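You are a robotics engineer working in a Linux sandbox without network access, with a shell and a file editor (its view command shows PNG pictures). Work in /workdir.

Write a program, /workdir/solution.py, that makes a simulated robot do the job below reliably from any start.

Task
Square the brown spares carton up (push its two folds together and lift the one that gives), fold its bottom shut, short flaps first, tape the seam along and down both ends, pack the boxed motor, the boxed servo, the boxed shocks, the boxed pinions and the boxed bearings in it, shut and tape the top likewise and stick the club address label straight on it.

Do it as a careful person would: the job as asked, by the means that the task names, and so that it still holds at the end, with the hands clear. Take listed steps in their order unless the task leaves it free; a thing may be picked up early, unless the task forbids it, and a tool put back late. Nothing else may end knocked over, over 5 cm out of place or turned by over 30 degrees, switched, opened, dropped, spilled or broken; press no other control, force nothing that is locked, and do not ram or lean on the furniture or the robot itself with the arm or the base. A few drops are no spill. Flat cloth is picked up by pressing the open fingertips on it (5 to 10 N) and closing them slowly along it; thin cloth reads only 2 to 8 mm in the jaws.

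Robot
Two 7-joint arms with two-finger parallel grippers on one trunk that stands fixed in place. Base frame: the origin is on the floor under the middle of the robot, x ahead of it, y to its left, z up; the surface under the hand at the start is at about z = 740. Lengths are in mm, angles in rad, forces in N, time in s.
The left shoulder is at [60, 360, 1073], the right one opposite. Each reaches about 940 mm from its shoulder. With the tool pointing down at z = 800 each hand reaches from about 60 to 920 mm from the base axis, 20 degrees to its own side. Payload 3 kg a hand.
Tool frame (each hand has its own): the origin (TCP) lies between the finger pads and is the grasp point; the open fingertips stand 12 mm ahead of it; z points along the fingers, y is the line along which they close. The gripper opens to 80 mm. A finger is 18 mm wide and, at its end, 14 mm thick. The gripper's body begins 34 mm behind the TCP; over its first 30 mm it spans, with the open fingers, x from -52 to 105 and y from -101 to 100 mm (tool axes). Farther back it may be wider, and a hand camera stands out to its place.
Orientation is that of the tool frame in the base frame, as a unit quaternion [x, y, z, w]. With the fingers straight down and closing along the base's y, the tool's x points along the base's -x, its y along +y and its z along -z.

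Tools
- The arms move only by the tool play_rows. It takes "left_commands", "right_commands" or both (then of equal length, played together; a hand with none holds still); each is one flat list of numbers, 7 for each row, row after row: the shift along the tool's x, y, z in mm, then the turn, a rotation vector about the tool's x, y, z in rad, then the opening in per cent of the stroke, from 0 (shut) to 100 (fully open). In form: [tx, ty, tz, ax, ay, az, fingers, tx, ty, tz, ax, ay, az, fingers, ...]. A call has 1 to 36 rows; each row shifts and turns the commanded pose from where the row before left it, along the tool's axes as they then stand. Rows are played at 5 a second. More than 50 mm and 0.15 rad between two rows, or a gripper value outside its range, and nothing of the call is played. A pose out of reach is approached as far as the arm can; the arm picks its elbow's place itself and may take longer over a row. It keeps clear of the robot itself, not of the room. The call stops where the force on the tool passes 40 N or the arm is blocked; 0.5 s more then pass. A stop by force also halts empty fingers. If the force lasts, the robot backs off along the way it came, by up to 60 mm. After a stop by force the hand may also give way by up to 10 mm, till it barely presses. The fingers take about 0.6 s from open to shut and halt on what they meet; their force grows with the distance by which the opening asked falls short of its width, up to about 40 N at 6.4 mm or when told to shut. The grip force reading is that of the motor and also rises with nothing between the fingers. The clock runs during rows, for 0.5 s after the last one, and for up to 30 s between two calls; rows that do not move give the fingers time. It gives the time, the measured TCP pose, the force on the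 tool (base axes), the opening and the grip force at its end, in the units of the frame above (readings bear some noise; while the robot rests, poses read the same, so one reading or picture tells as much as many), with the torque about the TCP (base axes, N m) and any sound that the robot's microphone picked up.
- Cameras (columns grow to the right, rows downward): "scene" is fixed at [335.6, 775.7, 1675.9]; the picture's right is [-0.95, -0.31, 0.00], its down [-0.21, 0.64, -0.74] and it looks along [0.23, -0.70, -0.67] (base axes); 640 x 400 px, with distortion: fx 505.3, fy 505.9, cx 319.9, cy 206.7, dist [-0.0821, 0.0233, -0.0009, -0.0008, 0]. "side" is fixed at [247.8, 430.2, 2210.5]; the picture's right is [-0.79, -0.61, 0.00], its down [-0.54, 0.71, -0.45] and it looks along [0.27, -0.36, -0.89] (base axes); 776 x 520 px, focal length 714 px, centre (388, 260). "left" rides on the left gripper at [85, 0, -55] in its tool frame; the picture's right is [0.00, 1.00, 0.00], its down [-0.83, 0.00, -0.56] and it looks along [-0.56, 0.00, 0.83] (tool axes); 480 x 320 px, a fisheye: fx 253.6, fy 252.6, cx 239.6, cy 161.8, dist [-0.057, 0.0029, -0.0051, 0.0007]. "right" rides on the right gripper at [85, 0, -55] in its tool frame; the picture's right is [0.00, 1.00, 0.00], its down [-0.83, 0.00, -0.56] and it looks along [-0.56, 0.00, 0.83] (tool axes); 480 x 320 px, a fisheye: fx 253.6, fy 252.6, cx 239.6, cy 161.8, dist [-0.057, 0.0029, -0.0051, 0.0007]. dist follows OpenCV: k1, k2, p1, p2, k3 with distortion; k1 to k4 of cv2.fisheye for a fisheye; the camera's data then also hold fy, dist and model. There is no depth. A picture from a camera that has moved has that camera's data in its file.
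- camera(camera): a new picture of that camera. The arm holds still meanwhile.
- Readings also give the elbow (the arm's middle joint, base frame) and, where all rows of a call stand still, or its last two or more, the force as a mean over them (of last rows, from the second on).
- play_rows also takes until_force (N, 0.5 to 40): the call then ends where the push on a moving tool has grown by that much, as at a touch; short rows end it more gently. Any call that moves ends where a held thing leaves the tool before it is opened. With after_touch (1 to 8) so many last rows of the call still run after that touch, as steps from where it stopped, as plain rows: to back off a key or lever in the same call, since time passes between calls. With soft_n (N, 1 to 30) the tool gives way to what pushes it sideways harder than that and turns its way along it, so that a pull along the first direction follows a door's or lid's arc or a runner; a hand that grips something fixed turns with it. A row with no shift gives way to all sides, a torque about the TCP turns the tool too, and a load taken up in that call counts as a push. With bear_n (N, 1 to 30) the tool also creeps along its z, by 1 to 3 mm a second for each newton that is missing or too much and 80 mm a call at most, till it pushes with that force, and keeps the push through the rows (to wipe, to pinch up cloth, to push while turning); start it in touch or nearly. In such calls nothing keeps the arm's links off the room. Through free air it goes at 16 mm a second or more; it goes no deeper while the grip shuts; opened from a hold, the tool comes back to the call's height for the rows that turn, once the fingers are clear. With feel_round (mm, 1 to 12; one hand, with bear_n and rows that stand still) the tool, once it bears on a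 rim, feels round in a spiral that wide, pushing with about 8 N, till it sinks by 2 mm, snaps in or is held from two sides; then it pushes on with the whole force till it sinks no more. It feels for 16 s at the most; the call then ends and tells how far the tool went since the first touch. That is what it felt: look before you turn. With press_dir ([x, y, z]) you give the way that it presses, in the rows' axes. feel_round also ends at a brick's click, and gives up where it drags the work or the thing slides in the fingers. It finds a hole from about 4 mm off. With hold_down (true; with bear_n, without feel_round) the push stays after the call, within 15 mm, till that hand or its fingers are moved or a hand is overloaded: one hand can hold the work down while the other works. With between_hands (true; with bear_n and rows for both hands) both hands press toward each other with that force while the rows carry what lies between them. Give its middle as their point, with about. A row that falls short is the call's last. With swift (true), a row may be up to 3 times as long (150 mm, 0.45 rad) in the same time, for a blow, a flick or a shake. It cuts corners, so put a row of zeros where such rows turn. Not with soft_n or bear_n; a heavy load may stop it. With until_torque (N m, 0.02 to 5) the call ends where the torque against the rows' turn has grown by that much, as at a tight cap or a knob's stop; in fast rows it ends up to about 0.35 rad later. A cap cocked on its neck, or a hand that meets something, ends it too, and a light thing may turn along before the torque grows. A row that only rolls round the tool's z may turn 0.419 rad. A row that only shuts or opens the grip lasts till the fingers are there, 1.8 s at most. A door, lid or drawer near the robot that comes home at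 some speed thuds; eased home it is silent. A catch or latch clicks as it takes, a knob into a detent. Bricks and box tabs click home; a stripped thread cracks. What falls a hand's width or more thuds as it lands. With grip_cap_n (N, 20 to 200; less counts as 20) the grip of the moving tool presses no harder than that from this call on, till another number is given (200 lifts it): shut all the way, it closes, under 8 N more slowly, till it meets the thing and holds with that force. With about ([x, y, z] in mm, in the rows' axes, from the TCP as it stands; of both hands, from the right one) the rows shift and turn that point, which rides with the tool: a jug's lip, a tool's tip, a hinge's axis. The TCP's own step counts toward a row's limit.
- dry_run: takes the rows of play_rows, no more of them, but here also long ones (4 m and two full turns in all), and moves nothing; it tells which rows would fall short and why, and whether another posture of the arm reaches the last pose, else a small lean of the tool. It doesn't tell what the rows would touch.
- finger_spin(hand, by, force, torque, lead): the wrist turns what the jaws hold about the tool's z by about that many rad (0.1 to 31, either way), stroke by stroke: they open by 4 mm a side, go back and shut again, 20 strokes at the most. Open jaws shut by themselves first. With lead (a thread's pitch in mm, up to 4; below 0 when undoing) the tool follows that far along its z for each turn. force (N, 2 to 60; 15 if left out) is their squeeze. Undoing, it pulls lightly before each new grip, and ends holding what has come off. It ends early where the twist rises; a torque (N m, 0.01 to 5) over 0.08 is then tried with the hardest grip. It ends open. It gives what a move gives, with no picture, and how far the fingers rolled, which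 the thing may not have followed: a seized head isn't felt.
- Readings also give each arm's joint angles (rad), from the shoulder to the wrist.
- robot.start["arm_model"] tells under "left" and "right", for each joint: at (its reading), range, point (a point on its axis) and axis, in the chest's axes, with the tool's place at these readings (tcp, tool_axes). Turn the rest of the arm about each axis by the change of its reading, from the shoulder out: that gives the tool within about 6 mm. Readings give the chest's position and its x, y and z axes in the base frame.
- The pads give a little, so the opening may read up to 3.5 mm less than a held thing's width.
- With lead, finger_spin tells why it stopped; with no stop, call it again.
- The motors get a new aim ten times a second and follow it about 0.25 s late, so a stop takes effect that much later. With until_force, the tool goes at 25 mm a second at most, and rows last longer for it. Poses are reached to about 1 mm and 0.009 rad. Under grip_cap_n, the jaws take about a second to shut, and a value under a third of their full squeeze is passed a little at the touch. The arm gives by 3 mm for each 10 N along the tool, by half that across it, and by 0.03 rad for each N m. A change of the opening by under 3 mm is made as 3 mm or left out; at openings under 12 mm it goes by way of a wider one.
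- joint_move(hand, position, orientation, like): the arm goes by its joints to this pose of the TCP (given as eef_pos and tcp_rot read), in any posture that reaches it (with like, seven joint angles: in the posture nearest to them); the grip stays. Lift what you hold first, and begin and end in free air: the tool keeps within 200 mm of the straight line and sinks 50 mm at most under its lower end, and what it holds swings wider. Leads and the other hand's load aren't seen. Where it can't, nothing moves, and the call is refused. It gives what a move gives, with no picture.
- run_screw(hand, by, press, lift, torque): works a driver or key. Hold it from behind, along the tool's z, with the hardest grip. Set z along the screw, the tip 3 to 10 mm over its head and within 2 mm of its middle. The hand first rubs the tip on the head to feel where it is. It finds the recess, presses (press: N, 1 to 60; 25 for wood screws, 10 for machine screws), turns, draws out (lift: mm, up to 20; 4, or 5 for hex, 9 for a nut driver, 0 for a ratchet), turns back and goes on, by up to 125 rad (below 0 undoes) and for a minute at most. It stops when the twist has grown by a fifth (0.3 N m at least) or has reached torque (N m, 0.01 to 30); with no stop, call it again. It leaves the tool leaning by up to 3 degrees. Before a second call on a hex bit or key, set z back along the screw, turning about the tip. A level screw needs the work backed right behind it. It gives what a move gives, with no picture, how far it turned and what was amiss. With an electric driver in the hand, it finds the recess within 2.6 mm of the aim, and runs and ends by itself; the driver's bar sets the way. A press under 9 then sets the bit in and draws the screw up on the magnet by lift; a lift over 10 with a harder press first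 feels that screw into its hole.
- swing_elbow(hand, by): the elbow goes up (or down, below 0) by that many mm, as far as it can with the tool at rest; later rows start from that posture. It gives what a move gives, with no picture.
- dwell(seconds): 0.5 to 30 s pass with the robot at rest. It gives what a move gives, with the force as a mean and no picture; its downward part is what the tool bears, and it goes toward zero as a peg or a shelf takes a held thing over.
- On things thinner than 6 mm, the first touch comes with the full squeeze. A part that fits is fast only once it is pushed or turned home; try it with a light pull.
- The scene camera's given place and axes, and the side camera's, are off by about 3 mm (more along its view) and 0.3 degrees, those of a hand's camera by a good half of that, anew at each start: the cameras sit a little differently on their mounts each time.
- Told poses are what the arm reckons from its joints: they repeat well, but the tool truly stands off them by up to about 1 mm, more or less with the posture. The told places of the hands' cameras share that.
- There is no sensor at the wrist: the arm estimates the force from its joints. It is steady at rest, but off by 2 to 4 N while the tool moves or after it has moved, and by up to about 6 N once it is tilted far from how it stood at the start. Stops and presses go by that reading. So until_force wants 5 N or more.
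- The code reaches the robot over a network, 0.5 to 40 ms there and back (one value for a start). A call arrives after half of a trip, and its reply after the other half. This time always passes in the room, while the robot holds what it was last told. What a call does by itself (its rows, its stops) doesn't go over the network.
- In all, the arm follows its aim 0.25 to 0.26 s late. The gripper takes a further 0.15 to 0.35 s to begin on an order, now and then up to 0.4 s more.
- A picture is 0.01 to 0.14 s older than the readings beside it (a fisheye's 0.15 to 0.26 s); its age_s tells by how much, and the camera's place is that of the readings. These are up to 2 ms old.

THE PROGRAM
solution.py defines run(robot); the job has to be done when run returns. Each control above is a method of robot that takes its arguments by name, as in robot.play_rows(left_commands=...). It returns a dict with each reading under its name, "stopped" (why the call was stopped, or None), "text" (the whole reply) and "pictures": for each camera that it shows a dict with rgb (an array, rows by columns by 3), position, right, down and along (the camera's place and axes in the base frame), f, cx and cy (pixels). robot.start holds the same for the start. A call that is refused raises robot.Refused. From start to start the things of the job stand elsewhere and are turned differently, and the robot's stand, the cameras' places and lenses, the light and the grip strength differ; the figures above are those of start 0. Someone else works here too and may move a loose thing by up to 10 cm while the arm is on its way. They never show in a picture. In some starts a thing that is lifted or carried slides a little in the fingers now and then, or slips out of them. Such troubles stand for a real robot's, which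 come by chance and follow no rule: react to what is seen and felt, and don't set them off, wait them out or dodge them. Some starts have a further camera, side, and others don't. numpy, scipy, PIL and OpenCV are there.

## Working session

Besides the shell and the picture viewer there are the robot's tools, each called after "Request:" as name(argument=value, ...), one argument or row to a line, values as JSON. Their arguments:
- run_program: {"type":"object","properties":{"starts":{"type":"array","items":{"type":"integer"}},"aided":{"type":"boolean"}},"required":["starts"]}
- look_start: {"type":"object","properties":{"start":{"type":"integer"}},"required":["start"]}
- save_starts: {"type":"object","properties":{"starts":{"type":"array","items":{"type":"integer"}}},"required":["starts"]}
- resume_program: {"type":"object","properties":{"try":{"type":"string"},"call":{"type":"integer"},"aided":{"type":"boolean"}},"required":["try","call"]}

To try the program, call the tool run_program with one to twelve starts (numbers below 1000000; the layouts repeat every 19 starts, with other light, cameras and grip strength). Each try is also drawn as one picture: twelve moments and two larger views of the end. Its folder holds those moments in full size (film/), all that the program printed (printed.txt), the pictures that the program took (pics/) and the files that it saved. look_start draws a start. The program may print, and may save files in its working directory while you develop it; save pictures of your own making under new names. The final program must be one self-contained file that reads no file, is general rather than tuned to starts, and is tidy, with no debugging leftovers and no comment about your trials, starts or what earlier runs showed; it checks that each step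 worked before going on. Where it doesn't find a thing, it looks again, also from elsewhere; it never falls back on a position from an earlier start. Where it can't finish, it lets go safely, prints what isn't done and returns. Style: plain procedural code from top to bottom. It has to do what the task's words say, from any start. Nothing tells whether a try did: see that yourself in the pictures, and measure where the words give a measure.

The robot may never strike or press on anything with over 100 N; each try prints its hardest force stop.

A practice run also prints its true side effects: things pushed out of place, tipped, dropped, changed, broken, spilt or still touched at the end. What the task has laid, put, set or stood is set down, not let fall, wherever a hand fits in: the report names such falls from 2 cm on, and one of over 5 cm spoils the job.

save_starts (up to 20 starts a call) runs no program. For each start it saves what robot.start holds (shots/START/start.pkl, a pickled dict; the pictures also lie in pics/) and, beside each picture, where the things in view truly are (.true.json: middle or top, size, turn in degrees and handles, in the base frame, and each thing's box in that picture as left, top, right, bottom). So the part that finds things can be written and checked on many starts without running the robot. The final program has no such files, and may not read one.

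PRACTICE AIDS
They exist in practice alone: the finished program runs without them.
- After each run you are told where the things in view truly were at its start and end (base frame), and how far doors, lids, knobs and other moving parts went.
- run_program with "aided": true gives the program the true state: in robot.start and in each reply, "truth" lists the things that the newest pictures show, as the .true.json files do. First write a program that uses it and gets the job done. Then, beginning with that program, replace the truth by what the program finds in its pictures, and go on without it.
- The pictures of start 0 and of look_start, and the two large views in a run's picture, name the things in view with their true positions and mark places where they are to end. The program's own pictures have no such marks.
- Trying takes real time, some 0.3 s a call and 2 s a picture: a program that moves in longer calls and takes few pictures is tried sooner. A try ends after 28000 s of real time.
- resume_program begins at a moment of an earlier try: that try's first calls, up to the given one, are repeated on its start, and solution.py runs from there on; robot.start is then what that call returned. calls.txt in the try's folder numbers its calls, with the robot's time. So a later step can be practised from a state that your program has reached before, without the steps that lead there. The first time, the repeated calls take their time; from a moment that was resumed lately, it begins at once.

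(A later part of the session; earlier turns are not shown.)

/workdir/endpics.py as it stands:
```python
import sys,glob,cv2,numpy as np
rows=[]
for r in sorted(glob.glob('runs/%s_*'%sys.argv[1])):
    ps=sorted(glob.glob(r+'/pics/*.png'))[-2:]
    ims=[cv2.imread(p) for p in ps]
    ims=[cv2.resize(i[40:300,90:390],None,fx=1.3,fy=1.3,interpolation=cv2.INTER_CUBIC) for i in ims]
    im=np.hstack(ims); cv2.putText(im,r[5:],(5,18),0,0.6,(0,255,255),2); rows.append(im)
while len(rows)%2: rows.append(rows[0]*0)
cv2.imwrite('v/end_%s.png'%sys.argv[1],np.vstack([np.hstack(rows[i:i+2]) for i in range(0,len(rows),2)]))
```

View /workdir/v/end_112.png

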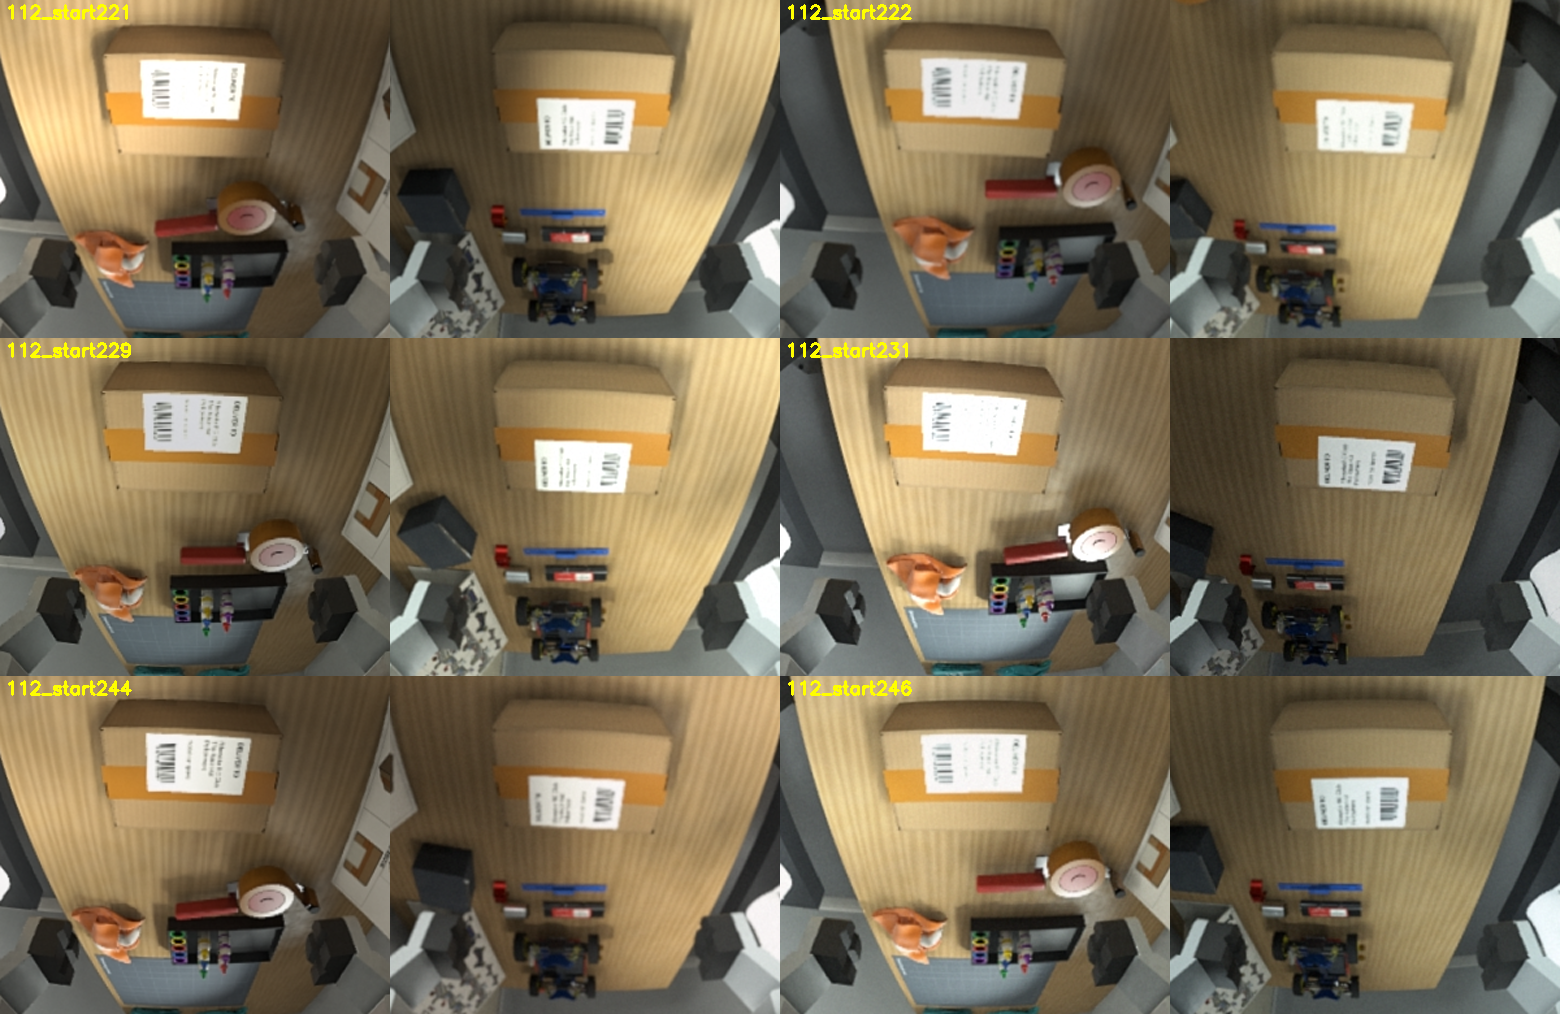

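Request:
run_program(
  starts=[230,232,235,238,239,245],
)

```text
start 230: the program ran to its end; ended at 1117 s after 574 calls; force stops 0; side effects: boxed servo was let fall 2 cm into its place; boxed shocks was let fall 2 cm into its place; picture: runs/113_start230/film.png
truly, at the start (base frame, mm): brown spares carton middle [655.0, -77.0, 742.0], turned -65.0 degrees; boxed motor middle [528.0, 184.0, 760.0], turned -124.0 degrees; brown spares carton inside top [614.0, -96.0, 813.0], turned -65.0 degrees; boxed servo middle [663.0, 194.0, 753.0], turned -178.0 degrees; boxed shocks middle [735.0, 174.0, 751.0], turned 165.0 degrees; boxed pinions middle [642.0, 82.0, 750.0], turned -119.0 degrees; boxed bearings middle [776.0, 84.0, 752.0], turned -52.0 degrees; club address label middle [853.0, 205.0, 815.0], turned -99.0 degrees; brown spares carton back bottom flap middle [635.0, -240.0, 751.0], turned to 0.0 degrees (shut 90.0, open 0.0); brown spares carton right bottom flap middle [651.0, -266.0, 744.0], turned to -0.0 degrees (shut 90.0, open 0.0); brown spares carton back wall middle [713.0, -204.0, 751.0], turned to 178.0 degrees (shut 90.0, open 0.0); red tape gun middle [724.0, -398.0, 769.0], turned 10.0 degrees; rear left buggy wheel middle [583.0, 415.0, 802.0], turned to -0.0 degrees (shut 0.0, open 360.0); brown spares carton front bottom flap middle [576.0, -113.0, 742.0], turned to 0.0 degrees (shut 90.0, open 0.0); brown spares carton back top flap middle [792.0, -168.0, 751.0], turned to 0.0 degrees (shut 90.0, open 0.0); long stick pack middle [628.0, 319.0, 752.0], turned 0.0 degrees
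truly, at the end (base frame, mm): brown spares carton middle [554.0, -141.0, 792.0], turned 180.0 degrees; boxed motor middle [555.0, -104.0, 765.0], turned -90.0 degrees; brown spares carton inside top [555.0, -69.0, 748.0], turned 180.0 degrees; boxed servo middle [554.0, -52.0, 756.0], turned -90.0 degrees; boxed shocks middle [553.0, -49.0, 780.0], turned 89.0 degrees; boxed pinions middle [554.0, -103.0, 795.0], turned 180.0 degrees; boxed bearings middle [555.0, -52.0, 803.0], turned 179.0 degrees; club address label middle [554.0, -42.0, 845.0], turned -90.0 degrees; brown spares carton back top flap middle [553.0, -33.0, 843.0], turned to 90.2 degrees (shut 90.0, open 0.0); brown spares carton front top flap middle [555.0, -106.0, 843.0], turned to 90.3 degrees (shut 90.0, open 0.0); brown spares carton back wall middle [553.0, 3.0, 792.0], turned to 91.0 degrees (shut 90.0, open 0.0); brown spares carton right top flap middle [488.0, -68.0, 839.0], turned to 89.9 degrees (shut 90.0, open 0.0); long stick pack middle [628.0, 319.0, 752.0], turned 0.0 degrees; yellow capped oil middle [636.0, -532.0, 791.0], turned -90.0 degrees; blue battery strap middle [648.0, 255.0, 747.0], turned 0.0 degrees; orange towel middle [407.0, -559.0, 760.0], its own corners [[422.0, -566.0, 743.0], [497.0, -494.0, 743.0], [444.0, -485.0, 775.0], [430.0, -713.0, 759.0]], 29% lying open
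truly, parts that move: brown spares carton back bottom flap turns from 90 (shut) to 0 (open) degrees: 0 at the start, -93.3 to 90.3 on the way, 90 at the end; brown spares carton right bottom flap turns from 90 (shut) to 0 (open) degrees: -0 at the start, -0 to 144.1 on the way, 89.7 at the end; brown spares carton back wall turns from 90 (shut) to 0 (open) degrees: 178 at the start, 46.1 to 178 on the way, 91 at the end; rear left buggy wheel turns from 0 (shut) to 360 (open) degrees: -0 at the start, -0 to -0 on the way, -0 at the end; brown spares carton front bottom flap turns from 90 (shut) to 0 (open) degrees: 0 at the start, -92.9 to 90.3 on the way, 90 at the end; brown spares carton back top flap turns from 90 (shut) to 0 (open) degrees: 0 at the start, -120.3 to 90.4 on the way, 90.2 at the end; brown spares carton left wall turns from 90 (shut) to 0 (open) degrees: 2 at the start, 2 to 133.9 on the way, 89 at the end; brown spares carton left bottom flap turns from 90 (shut) to 0 (open) degrees: 0 at the start, 0 to 144.6 on the way, 89.7 at the end

start 232: the program ran to its end; ended at 1076 s after 556 calls; force stops 0; side effects: boxed motor was let fall 2 cm into its place; boxed servo was let fall 3 cm into its place; picture: runs/113_start232/film.png
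truly, at the start (base frame, mm): brown spares carton middle [534.0, -210.0, 742.0], turned -148.0 degrees; boxed motor middle [716.0, 96.0, 760.0], turned -164.0 degrees; brown spares carton inside top [510.0, -172.0, 813.0], turned -148.0 degrees; boxed servo middle [504.0, 136.0, 753.0], turned 171.0 degrees; boxed shocks middle [737.0, -131.0, 751.0], turned 163.0 degrees; boxed pinions middle [615.0, -50.0, 750.0], turned 137.0 degrees; boxed bearings middle [468.0, -43.0, 752.0], turned 70.0 degrees; club address label middle [824.0, 111.0, 815.0], turned -72.0 degrees; brown spares carton front top flap middle [581.0, -282.0, 742.0], turned to 0.0 degrees (shut 90.0, open 0.0); brown spares carton left top flap middle [604.0, -263.0, 748.0], turned to 0.0 degrees (shut 90.0, open 0.0); brown spares carton left wall middle [560.0, -193.0, 748.0], turned to 2.0 degrees (shut 90.0, open 0.0); brown spares carton back top flap middle [462.0, -357.0, 751.0], turned to 0.0 degrees (shut 90.0, open 0.0); brown spares carton back wall middle [416.0, -285.0, 751.0], turned to 178.0 degrees (shut 90.0, open 0.0); brown spares carton left bottom flap middle [515.0, -124.0, 748.0], turned to 0.0 degrees (shut 90.0, open 0.0); brown spares carton front bottom flap middle [488.0, -137.0, 742.0], turned to 0.0 degrees (shut 90.0, open 0.0); brown spares carton back bottom flap middle [370.0, -212.0, 751.0], turned to 0.0 degrees (shut 90.0, open 0.0)
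truly, at the end (base frame, mm): brown spares carton middle [554.0, -183.0, 792.0], turned 178.0 degrees; boxed motor middle [554.0, -149.0, 767.0], turned 87.0 degrees; brown spares carton inside top [557.0, -112.0, 748.0], turned 178.0 degrees; boxed servo middle [555.0, -98.0, 756.0], turned 87.0 degrees; boxed shocks middle [556.0, -86.0, 780.0], turned -93.0 degrees; boxed pinions middle [552.0, -150.0, 797.0], turned 178.0 degrees; boxed bearings middle [555.0, -97.0, 803.0], turned -2.0 degrees; club address label middle [551.0, -83.0, 845.0], turned -92.0 degrees; rear left buggy wheel middle [533.0, 365.0, 802.0], turned to -0.0 degrees (shut 0.0, open 360.0); brown spares carton back top flap middle [554.0, -75.0, 843.0], turned to 90.2 degrees (shut 90.0, open 0.0); long stick pack middle [578.0, 269.0, 752.0], turned 0.0 degrees; blue battery strap middle [598.0, 205.0, 747.0], turned 0.0 degrees; yellow capped oil middle [586.0, -582.0, 791.0], turned -90.0 degrees; brown spares carton front top flap middle [555.0, -148.0, 843.0], turned to 90.2 degrees (shut 90.0, open 0.0); brown spares carton back wall middle [555.0, -40.0, 792.0], turned to 91.9 degrees (shut 90.0, open 0.0); brown spares carton right top flap middle [488.0, -108.0, 839.0], turned to 89.9 degrees (shut 90.0, open 0.0)
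truly, parts that move: brown spares carton front top flap turns from 90 (shut) to 0 (open) degrees: 0 at the start, -118.6 to 90.3 on the way, 90.2 at the end; brown spares carton left top flap turns from 90 (shut) to 0 (open) degrees: 0 at the start, -83.9 to 147.8 on the way, 89.9 at the end; brown spares carton left wall turns from 90 (shut) to 0 (open) degrees: 2 at the start, 2 to 134.2 on the way, 88.1 at the end; brown spares carton back top flap turns from 90 (shut) to 0 (open) degrees: 0 at the start, -123.1 to 90.3 on the way, 90.2 at the end; brown spares carton back wall turns from 90 (shut) to 0 (open) degrees: 178 at the start, 45.8 to 178 on the way, 91.9 at the end; brown spares carton left bottom flap turns from 90 (shut) to 0 (open) degrees: 0 at the start, 0 to 143.6 on the way, 89.7 at the end; brown spares carton front bottom flap turns from 90 (shut) to 0 (open) degrees: 0 at the start, -94 to 90.3 on the way, 90 at the end; brown spares carton back bottom flap turns from 90 (shut) to 0 (open) degrees: 0 at the start, -92.5 to 90.3 on the way, 90 at the end

start 235: the program ran to its end; ended at 1084 s after 571 calls; force stops 0; side effects: boxed motor was let fall 3 cm into its place; boxed servo was let fall 4 cm into its place; boxed shocks was let fall 2 cm into its place; picture: runs/113_start235/film.png
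truly, at the start (base frame, mm): brown spares carton middle [607.0, -142.0, 742.0], turned -76.0 degrees; boxed motor middle [498.0, 145.0, 760.0], turned -74.0 degrees; brown spares carton inside top [564.0, -153.0, 813.0], turned -76.0 degrees; boxed servo middle [676.0, 46.0, 753.0], turned 9.0 degrees; boxed shocks middle [709.0, 120.0, 751.0], turned -93.0 degrees; boxed pinions middle [523.0, 13.0, 750.0], turned -152.0 degrees; boxed bearings middle [799.0, -31.0, 752.0], turned 171.0 degrees; club address label middle [816.0, 144.0, 815.0], turned -94.0 degrees; blue battery strap middle [598.0, 205.0, 747.0], turned 0.0 degrees; long stick pack middle [578.0, 269.0, 752.0], turned 0.0 degrees; rear left buggy wheel middle [533.0, 365.0, 802.0], turned to -0.0 degrees (shut 0.0, open 360.0); red finned motor clamp middle [732.0, 207.0, 757.0], turned -90.0 degrees; silver buggy motor middle [712.0, 271.0, 758.0], turned 0.0 degrees; brown spares carton back bottom flap middle [557.0, -299.0, 751.0], turned to 0.0 degrees (shut 90.0, open 0.0); brown spares carton right bottom flap middle [568.0, -327.0, 744.0], turned to -0.0 degrees (shut 90.0, open 0.0); brown spares carton back wall middle [640.0, -278.0, 751.0], turned to 178.0 degrees (shut 90.0, open 0.0)
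truly, at the end (base frame, mm): brown spares carton middle [553.0, -194.0, 792.0], turned 177.0 degrees; boxed motor middle [555.0, -160.0, 765.0], turned -93.0 degrees; brown spares carton inside top [557.0, -122.0, 748.0], turned 177.0 degrees; boxed servo middle [556.0, -104.0, 756.0], turned -93.0 degrees; boxed shocks middle [556.0, -107.0, 780.0], turned -93.0 degrees; boxed pinions middle [554.0, -162.0, 795.0], turned 177.0 degrees; boxed bearings middle [555.0, -104.0, 803.0], turned -3.0 degrees; club address label middle [562.0, -95.0, 845.0], turned -93.0 degrees; rear left buggy wheel middle [533.0, 365.0, 802.0], turned to -0.0 degrees (shut 0.0, open 360.0); brown spares carton back top flap middle [556.0, -86.0, 843.0], turned to 90.3 degrees (shut 90.0, open 0.0); brown spares carton front top flap middle [555.0, -158.0, 843.0], turned to 90.2 degrees (shut 90.0, open 0.0); long stick pack middle [578.0, 269.0, 752.0], turned 0.0 degrees; blue battery strap middle [598.0, 205.0, 747.0], turned 0.0 degrees; yellow capped oil middle [586.0, -582.0, 791.0], turned -90.0 degrees; brown spares carton back wall middle [558.0, -50.0, 792.0], turned to 91.1 degrees (shut 90.0, open 0.0); brown spares carton right top flap middle [489.0, -118.0, 839.0], turned to 89.9 degrees (shut 90.0, open 0.0)
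truly, parts that move: rear left buggy wheel turns from 0 (shut) to 360 (open) degrees: -0 at the start, -0 to -0 on the way, -0 at the end; brown spares carton back bottom flap turns from 90 (shut) to 0 (open) degrees: 0 at the start, -92.2 to 90.3 on the way, 90 at the end; brown spares carton right bottom flap turns from 90 (shut) to 0 (open) degrees: -0 at the start, -0 to 146.1 on the way, 89.7 at the end; brown spares carton back wall turns from 90 (shut) to 0 (open) degrees: 178 at the start, 46.4 to 178 on the way, 91.1 at the end; brown spares carton left wall turns from 90 (shut) to 0 (open) degrees: 2 at the start, 2 to 133.6 on the way, 88.9 at the end; brown spares carton left top flap turns from 90 (shut) to 0 (open) degrees: 0 at the start, -84.8 to 145.8 on the way, 89.9 at the end; brown spares carton front top flap turns from 90 (shut) to 0 (open) degrees: 0 at the start, -120.1 to 90.4 on the way, 90.2 at the end; brown spares carton left bottom flap turns from 90 (shut) to 0 (open) degrees: 0 at the start, 0 to 143.2 on the way, 89.7 at the end

start 238: the program ran to its end; ended at 1271 s after 672 calls; force stops 0; side effects: boxed motor was let fall 2 cm into its place; boxed servo was let fall 4 cm into its place; picture: runs/113_start238/film.png
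truly, at the start (base frame, mm): brown spares carton middle [553.0, -124.0, 742.0], turned -63.0 degrees; boxed motor middle [727.0, 60.0, 760.0], turned 171.0 degrees; brown spares carton inside top [514.0, -144.0, 813.0], turned -63.0 degrees; boxed servo middle [440.0, 106.0, 753.0], turned -46.0 degrees; boxed shocks middle [598.0, 118.0, 751.0], turned 62.0 degrees; boxed pinions middle [520.0, 60.0, 750.0], turned 74.0 degrees; boxed bearings middle [832.0, -16.0, 752.0], turned 159.0 degrees; club address label middle [824.0, 118.0, 815.0], turned -69.0 degrees; red tape gun middle [614.0, -438.0, 769.0], turned 10.0 degrees; brown spares carton back bottom flap middle [541.0, -288.0, 751.0], turned to 0.0 degrees (shut 90.0, open 0.0); brown spares carton right bottom flap middle [558.0, -313.0, 744.0], turned to -0.0 degrees (shut 90.0, open 0.0); brown spares carton back wall middle [618.0, -248.0, 751.0], turned to 178.0 degrees (shut 90.0, open 0.0); brown spares carton back top flap middle [694.0, -208.0, 751.0], turned to 0.0 degrees (shut 90.0, open 0.0); rear left buggy wheel middle [533.0, 365.0, 802.0], turned to -0.0 degrees (shut 0.0, open 360.0); long stick pack middle [578.0, 269.0, 752.0], turned 0.0 degrees; blue battery strap middle [598.0, 205.0, 747.0], turned 0.0 degrees
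truly, at the end (base frame, mm): brown spares carton middle [551.0, -176.0, 792.0], turned 178.0 degrees; boxed motor middle [551.0, -142.0, 765.0], turned 90.0 degrees; brown spares carton inside top [553.0, -104.0, 748.0], turned 178.0 degrees; boxed servo middle [552.0, -89.0, 756.0], turned -90.0 degrees; boxed shocks middle [553.0, -84.0, 780.0], turned -91.0 degrees; boxed pinions middle [553.0, -140.0, 795.0], turned 178.0 degrees; boxed bearings middle [552.0, -89.0, 803.0], turned -2.0 degrees; club address label middle [549.0, -75.0, 845.0], turned -92.0 degrees; rear left buggy wheel middle [533.0, 365.0, 802.0], turned to -0.0 degrees (shut 0.0, open 360.0); brown spares carton back top flap middle [552.0, -68.0, 843.0], turned to 90.2 degrees (shut 90.0, open 0.0); long stick pack middle [578.0, 269.0, 752.0], turned 0.0 degrees; blue battery strap middle [598.0, 205.0, 747.0], turned 0.0 degrees; red tape gun middle [625.0, -398.0, 769.0], turned 9.0 degrees; brown spares carton front top flap middle [552.0, -140.0, 843.0], turned to 90.2 degrees (shut 90.0, open 0.0); brown spares carton back wall middle [553.0, -32.0, 792.0], turned to 91.1 degrees (shut 90.0, open 0.0); yellow capped oil middle [586.0, -582.0, 791.0], turned -90.0 degrees
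truly, parts that move: brown spares carton back bottom flap turns from 90 (shut) to 0 (open) degrees: 0 at the start, -93.7 to 90.3 on the way, 90 at the end; brown spares carton right bottom flap turns from 90 (shut) to 0 (open) degrees: -0 at the start, -0 to 145.4 on the way, 89.7 at the end; brown spares carton back wall turns from 90 (shut) to 0 (open) degrees: 178 at the start, 46.2 to 178 on the way, 91.1 at the end; brown spares carton back top flap turns from 90 (shut) to 0 (open) degrees: 0 at the start, -123.8 to 90.4 on the way, 90.2 at the end; rear left buggy wheel turns from 0 (shut) to 360 (open) degrees: -0 at the start, -0 to -0 on the way, -0 at the end; rear right buggy wheel turns from 0 (shut) to 360 (open) degrees: -0 at the start, -0 to -0 on the way, -0 at the end; brown spares carton left top flap turns from 90 (shut) to 0 (open) degrees: 0 at the start, -84.1 to 148.2 on the way, 89.9 at the end; brown spares carton front top flap turns from 90 (shut) to 0 (open) degrees: 0 at the start, -119.4 to 90.3 on the way, 90.2 at the end

start 239: the program ran to its end; ended at 1220 s after 622 calls; force stops 0; side effects: boxed motor was let fall 2 cm into its place; boxed servo was let fall 3 cm into its place; picture: runs/113_start239/film.png
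truly, at the start (base frame, mm): brown spares carton middle [520.0, -183.0, 742.0], turned -107.0 degrees; boxed motor middle [691.0, -30.0, 760.0], turned -114.0 degrees; brown spares carton inside top [477.0, -170.0, 813.0], turned -107.0 degrees; boxed servo middle [441.0, 39.0, 753.0], turned 172.0 degrees; boxed shocks middle [717.0, -210.0, 751.0], turned -28.0 degrees; boxed pinions middle [598.0, -18.0, 750.0], turned -13.0 degrees; boxed bearings middle [811.0, -107.0, 752.0], turned 22.0 degrees; club address label middle [836.0, 22.0, 815.0], turned -74.0 degrees; brown spares carton back wall middle [479.0, -317.0, 751.0], turned to 178.0 degrees (shut 90.0, open 0.0); brown spares carton right wall middle [470.0, -346.0, 744.0], turned to 2.0 degrees (shut 90.0, open 0.0); brown spares carton back bottom flap middle [396.0, -291.0, 751.0], turned to 0.0 degrees (shut 90.0, open 0.0); brown spares carton right bottom flap middle [391.0, -321.0, 744.0], turned to -0.0 degrees (shut 90.0, open 0.0); brown spares carton back top flap middle [561.0, -342.0, 751.0], turned to 0.0 degrees (shut 90.0, open 0.0); brown spares carton right top flap middle [549.0, -370.0, 744.0], turned to -0.0 degrees (shut 90.0, open 0.0); blue battery strap middle [598.0, 105.0, 747.0], turned 0.0 degrees; rear left buggy wheel middle [533.0, 265.0, 802.0], turned to -0.0 degrees (shut 0.0, open 360.0)
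truly, at the end (base frame, mm): brown spares carton middle [556.0, -238.0, 792.0], turned 176.0 degrees; boxed motor middle [558.0, -203.0, 765.0], turned -94.0 degrees; brown spares carton inside top [562.0, -167.0, 748.0], turned 176.0 degrees; boxed servo middle [560.0, -149.0, 756.0], turned 84.0 degrees; boxed shocks middle [560.0, -152.0, 780.0], turned 85.0 degrees; boxed pinions middle [558.0, -203.0, 795.0], turned -5.0 degrees; boxed bearings middle [559.0, -152.0, 803.0], turned 174.0 degrees; club address label middle [558.0, -139.0, 845.0], turned -93.0 degrees; rear left buggy wheel middle [533.0, 265.0, 802.0], turned to -0.0 degrees (shut 0.0, open 360.0); long stick pack middle [578.0, 169.0, 752.0], turned 0.0 degrees; brown spares carton back top flap middle [558.0, -130.0, 843.0], turned to 90.3 degrees (shut 90.0, open 0.0); blue battery strap middle [598.0, 105.0, 747.0], turned 0.0 degrees; brown spares carton front top flap middle [559.0, -203.0, 843.0], turned to 90.2 degrees (shut 90.0, open 0.0); brown spares carton back wall middle [561.0, -95.0, 792.0], turned to 92.7 degrees (shut 90.0, open 0.0); brown spares carton right top flap middle [493.0, -160.0, 839.0], turned to 89.9 degrees (shut 90.0, open 0.0); rear right buggy wheel middle [707.0, 265.0, 802.0], turned to -0.0 degrees (shut 0.0, open 360.0)
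truly, parts that move: brown spares carton back wall turns from 90 (shut) to 0 (open) degrees: 178 at the start, 46 to 178 on the way, 92.7 at the end; brown spares carton right wall turns from 90 (shut) to 0 (open) degrees: 2 at the start, 2 to 134 on the way, 87.3 at the end; brown spares carton back bottom flap turns from 90 (shut) to 0 (open) degrees: 0 at the start, -93.3 to 90.3 on the way, 90 at the end; brown spares carton right bottom flap turns from 90 (shut) to 0 (open) degrees: -0 at the start, -0 to 146.3 on the way, 89.7 at the end; brown spares carton back top flap turns from 90 (shut) to 0 (open) degrees: 0 at the start, -122.3 to 90.3 on the way, 90.3 at the end; brown spares carton right top flap turns from 90 (shut) to 0 (open) degrees: -0 at the start, -83.5 to 145.9 on the way, 89.9 at the end; rear left buggy wheel turns from 0 (shut) to 360 (open) degrees: -0 at the start, -0 to -0 on the way, -0 at the end; rear right buggy wheel turns from 0 (shut) to 360 (open) degrees: -0 at the start, -0 to -0 on the way, -0 at the end

start 245: the program ran to its end; ended at 1158 s after 604 calls; force stops 0; side effects: boxed servo was let fall 4 cm into its place; picture: runs/113_start245/film.png
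truly, at the start (base frame, mm): brown spares carton middle [639.0, -156.0, 742.0], turned -116.0 degrees; boxed motor middle [552.0, 57.0, 760.0], turned -169.0 degrees; brown spares carton inside top [599.0, -136.0, 813.0], turned -116.0 degrees; boxed servo middle [427.0, 53.0, 753.0], turned 144.0 degrees; boxed shocks middle [427.0, 147.0, 751.0], turned 110.0 degrees; boxed pinions middle [631.0, 36.0, 750.0], turned 55.0 degrees; boxed bearings middle [816.0, 30.0, 752.0], turned -1.0 degrees; club address label middle [824.0, 154.0, 815.0], turned -109.0 degrees; brown spares carton back wall middle [578.0, -282.0, 751.0], turned to 178.0 degrees (shut 90.0, open 0.0); brown spares carton back top flap middle [656.0, -319.0, 751.0], turned to 0.0 degrees (shut 90.0, open 0.0); blue battery strap middle [598.0, 205.0, 747.0], turned 0.0 degrees; long stick pack middle [578.0, 269.0, 752.0], turned 0.0 degrees; red tape gun middle [672.0, -440.0, 769.0], turned 9.0 degrees; brown spares carton right bottom flap middle [491.0, -273.0, 744.0], turned to -0.0 degrees (shut 90.0, open 0.0); brown spares carton back bottom flap middle [500.0, -244.0, 751.0], turned to 0.0 degrees (shut 90.0, open 0.0); rear left buggy wheel middle [533.0, 365.0, 802.0], turned to -0.0 degrees (shut 0.0, open 360.0)
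truly, at the end (base frame, mm): brown spares carton middle [552.0, -189.0, 792.0], turned 178.0 degrees; boxed motor middle [553.0, -153.0, 765.0], turned 89.0 degrees; brown spares carton inside top [554.0, -117.0, 748.0], turned 178.0 degrees; boxed servo middle [552.0, -99.0, 756.0], turned 88.0 degrees; boxed shocks middle [552.0, -102.0, 780.0], turned 88.0 degrees; boxed pinions middle [554.0, -154.0, 795.0], turned -3.0 degrees; boxed bearings middle [553.0, -103.0, 803.0], turned 178.0 degrees; club address label middle [553.0, -90.0, 845.0], turned -92.0 degrees; rear left buggy wheel middle [533.0, 365.0, 802.0], turned to -0.0 degrees (shut 0.0, open 360.0); brown spares carton front top flap middle [553.0, -153.0, 843.0], turned to 90.3 degrees (shut 90.0, open 0.0); brown spares carton back top flap middle [553.0, -81.0, 843.0], turned to 90.3 degrees (shut 90.0, open 0.0); long stick pack middle [578.0, 269.0, 752.0], turned 0.0 degrees; blue battery strap middle [598.0, 205.0, 747.0], turned 0.0 degrees; yellow capped oil middle [586.0, -582.0, 791.0], turned -90.0 degrees; brown spares carton back wall middle [554.0, -45.0, 792.0], turned to 91.3 degrees (shut 90.0, open 0.0); brown spares carton right top flap middle [487.0, -113.0, 839.0], turned to 89.9 degrees (shut 90.0, open 0.0)
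truly, parts that move: brown spares carton back wall turns from 90 (shut) to 0 (open) degrees: 178 at the start, 46.1 to 178 on the way, 91.3 at the end; brown spares carton back top flap turns from 90 (shut) to 0 (open) degrees: 0 at the start, -118.1 to 90.3 on the way, 90.3 at the end; brown spares carton right bottom flap turns from 90 (shut) to 0 (open) degrees: -0 at the start, -0 to 144.7 on the way, 89.7 at the end; brown spares carton back bottom flap turns from 90 (shut) to 0 (open) degrees: 0 at the start, -91.8 to 90.3 on the way, 90 at the end; rear left buggy wheel turns from 0 (shut) to 360 (open) degrees: -0 at the start, -0 to -0 on the way, -0 at the end; brown spares carton left wall turns from 90 (shut) to 0 (open) degrees: 2 at the start, 2 to 133.9 on the way, 88.7 at the end; brown spares carton left bottom flap turns from 90 (shut) to 0 (open) degrees: 0 at the start, 0 to 141.9 on the way, 89.7 at the end; brown spares carton left top flap turns from 90 (shut) to 0 (open) degrees: 0 at the start, -83.3 to 145.1 on the way, 89.9 at the end
```

```bash
cd /workdir; for r in runs/113_*; do echo "== $r"; cat $r/printed.txt; done; python endpics.py 113; head -30 runs/113_start238/calls.txt | cut -c1-200
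```

```text
== runs/113_start230
== runs/113_start232
== runs/113_start235
== runs/113_start238
== runs/113_start239
== runs/113_start245
1 1.0 s play_rows
2 3.9 s play_rows
3 4.9 s dwell
4 4.9 s camera
5 5.0 s camera
6 8.0 s play_rows
7 9.0 s dwell
8 9.0 s camera
9 9.0 s camera
10 35.0 s play_rows
11 39.6 s play_rows
12 40.5 s play_rows
13 41.5 s dwell
14 41.5 s camera
15 43.0 s play_rows
16 45.9 s play_rows
17 47.6 s play_rows
18 48.7 s play_rows
19 50.6 s play_rows
20 54.2 s play_rows
21 56.5 s play_rows
22 58.4 s play_rows
23 60.1 s play_rows
24 62.3 s play_rows
25 63.8 s play_rows
26 64.8 s play_rows
27 65.8 s dwell
28 65.8 s camera
29 67.4 s play_rows
30 69.1 s play_rows
```

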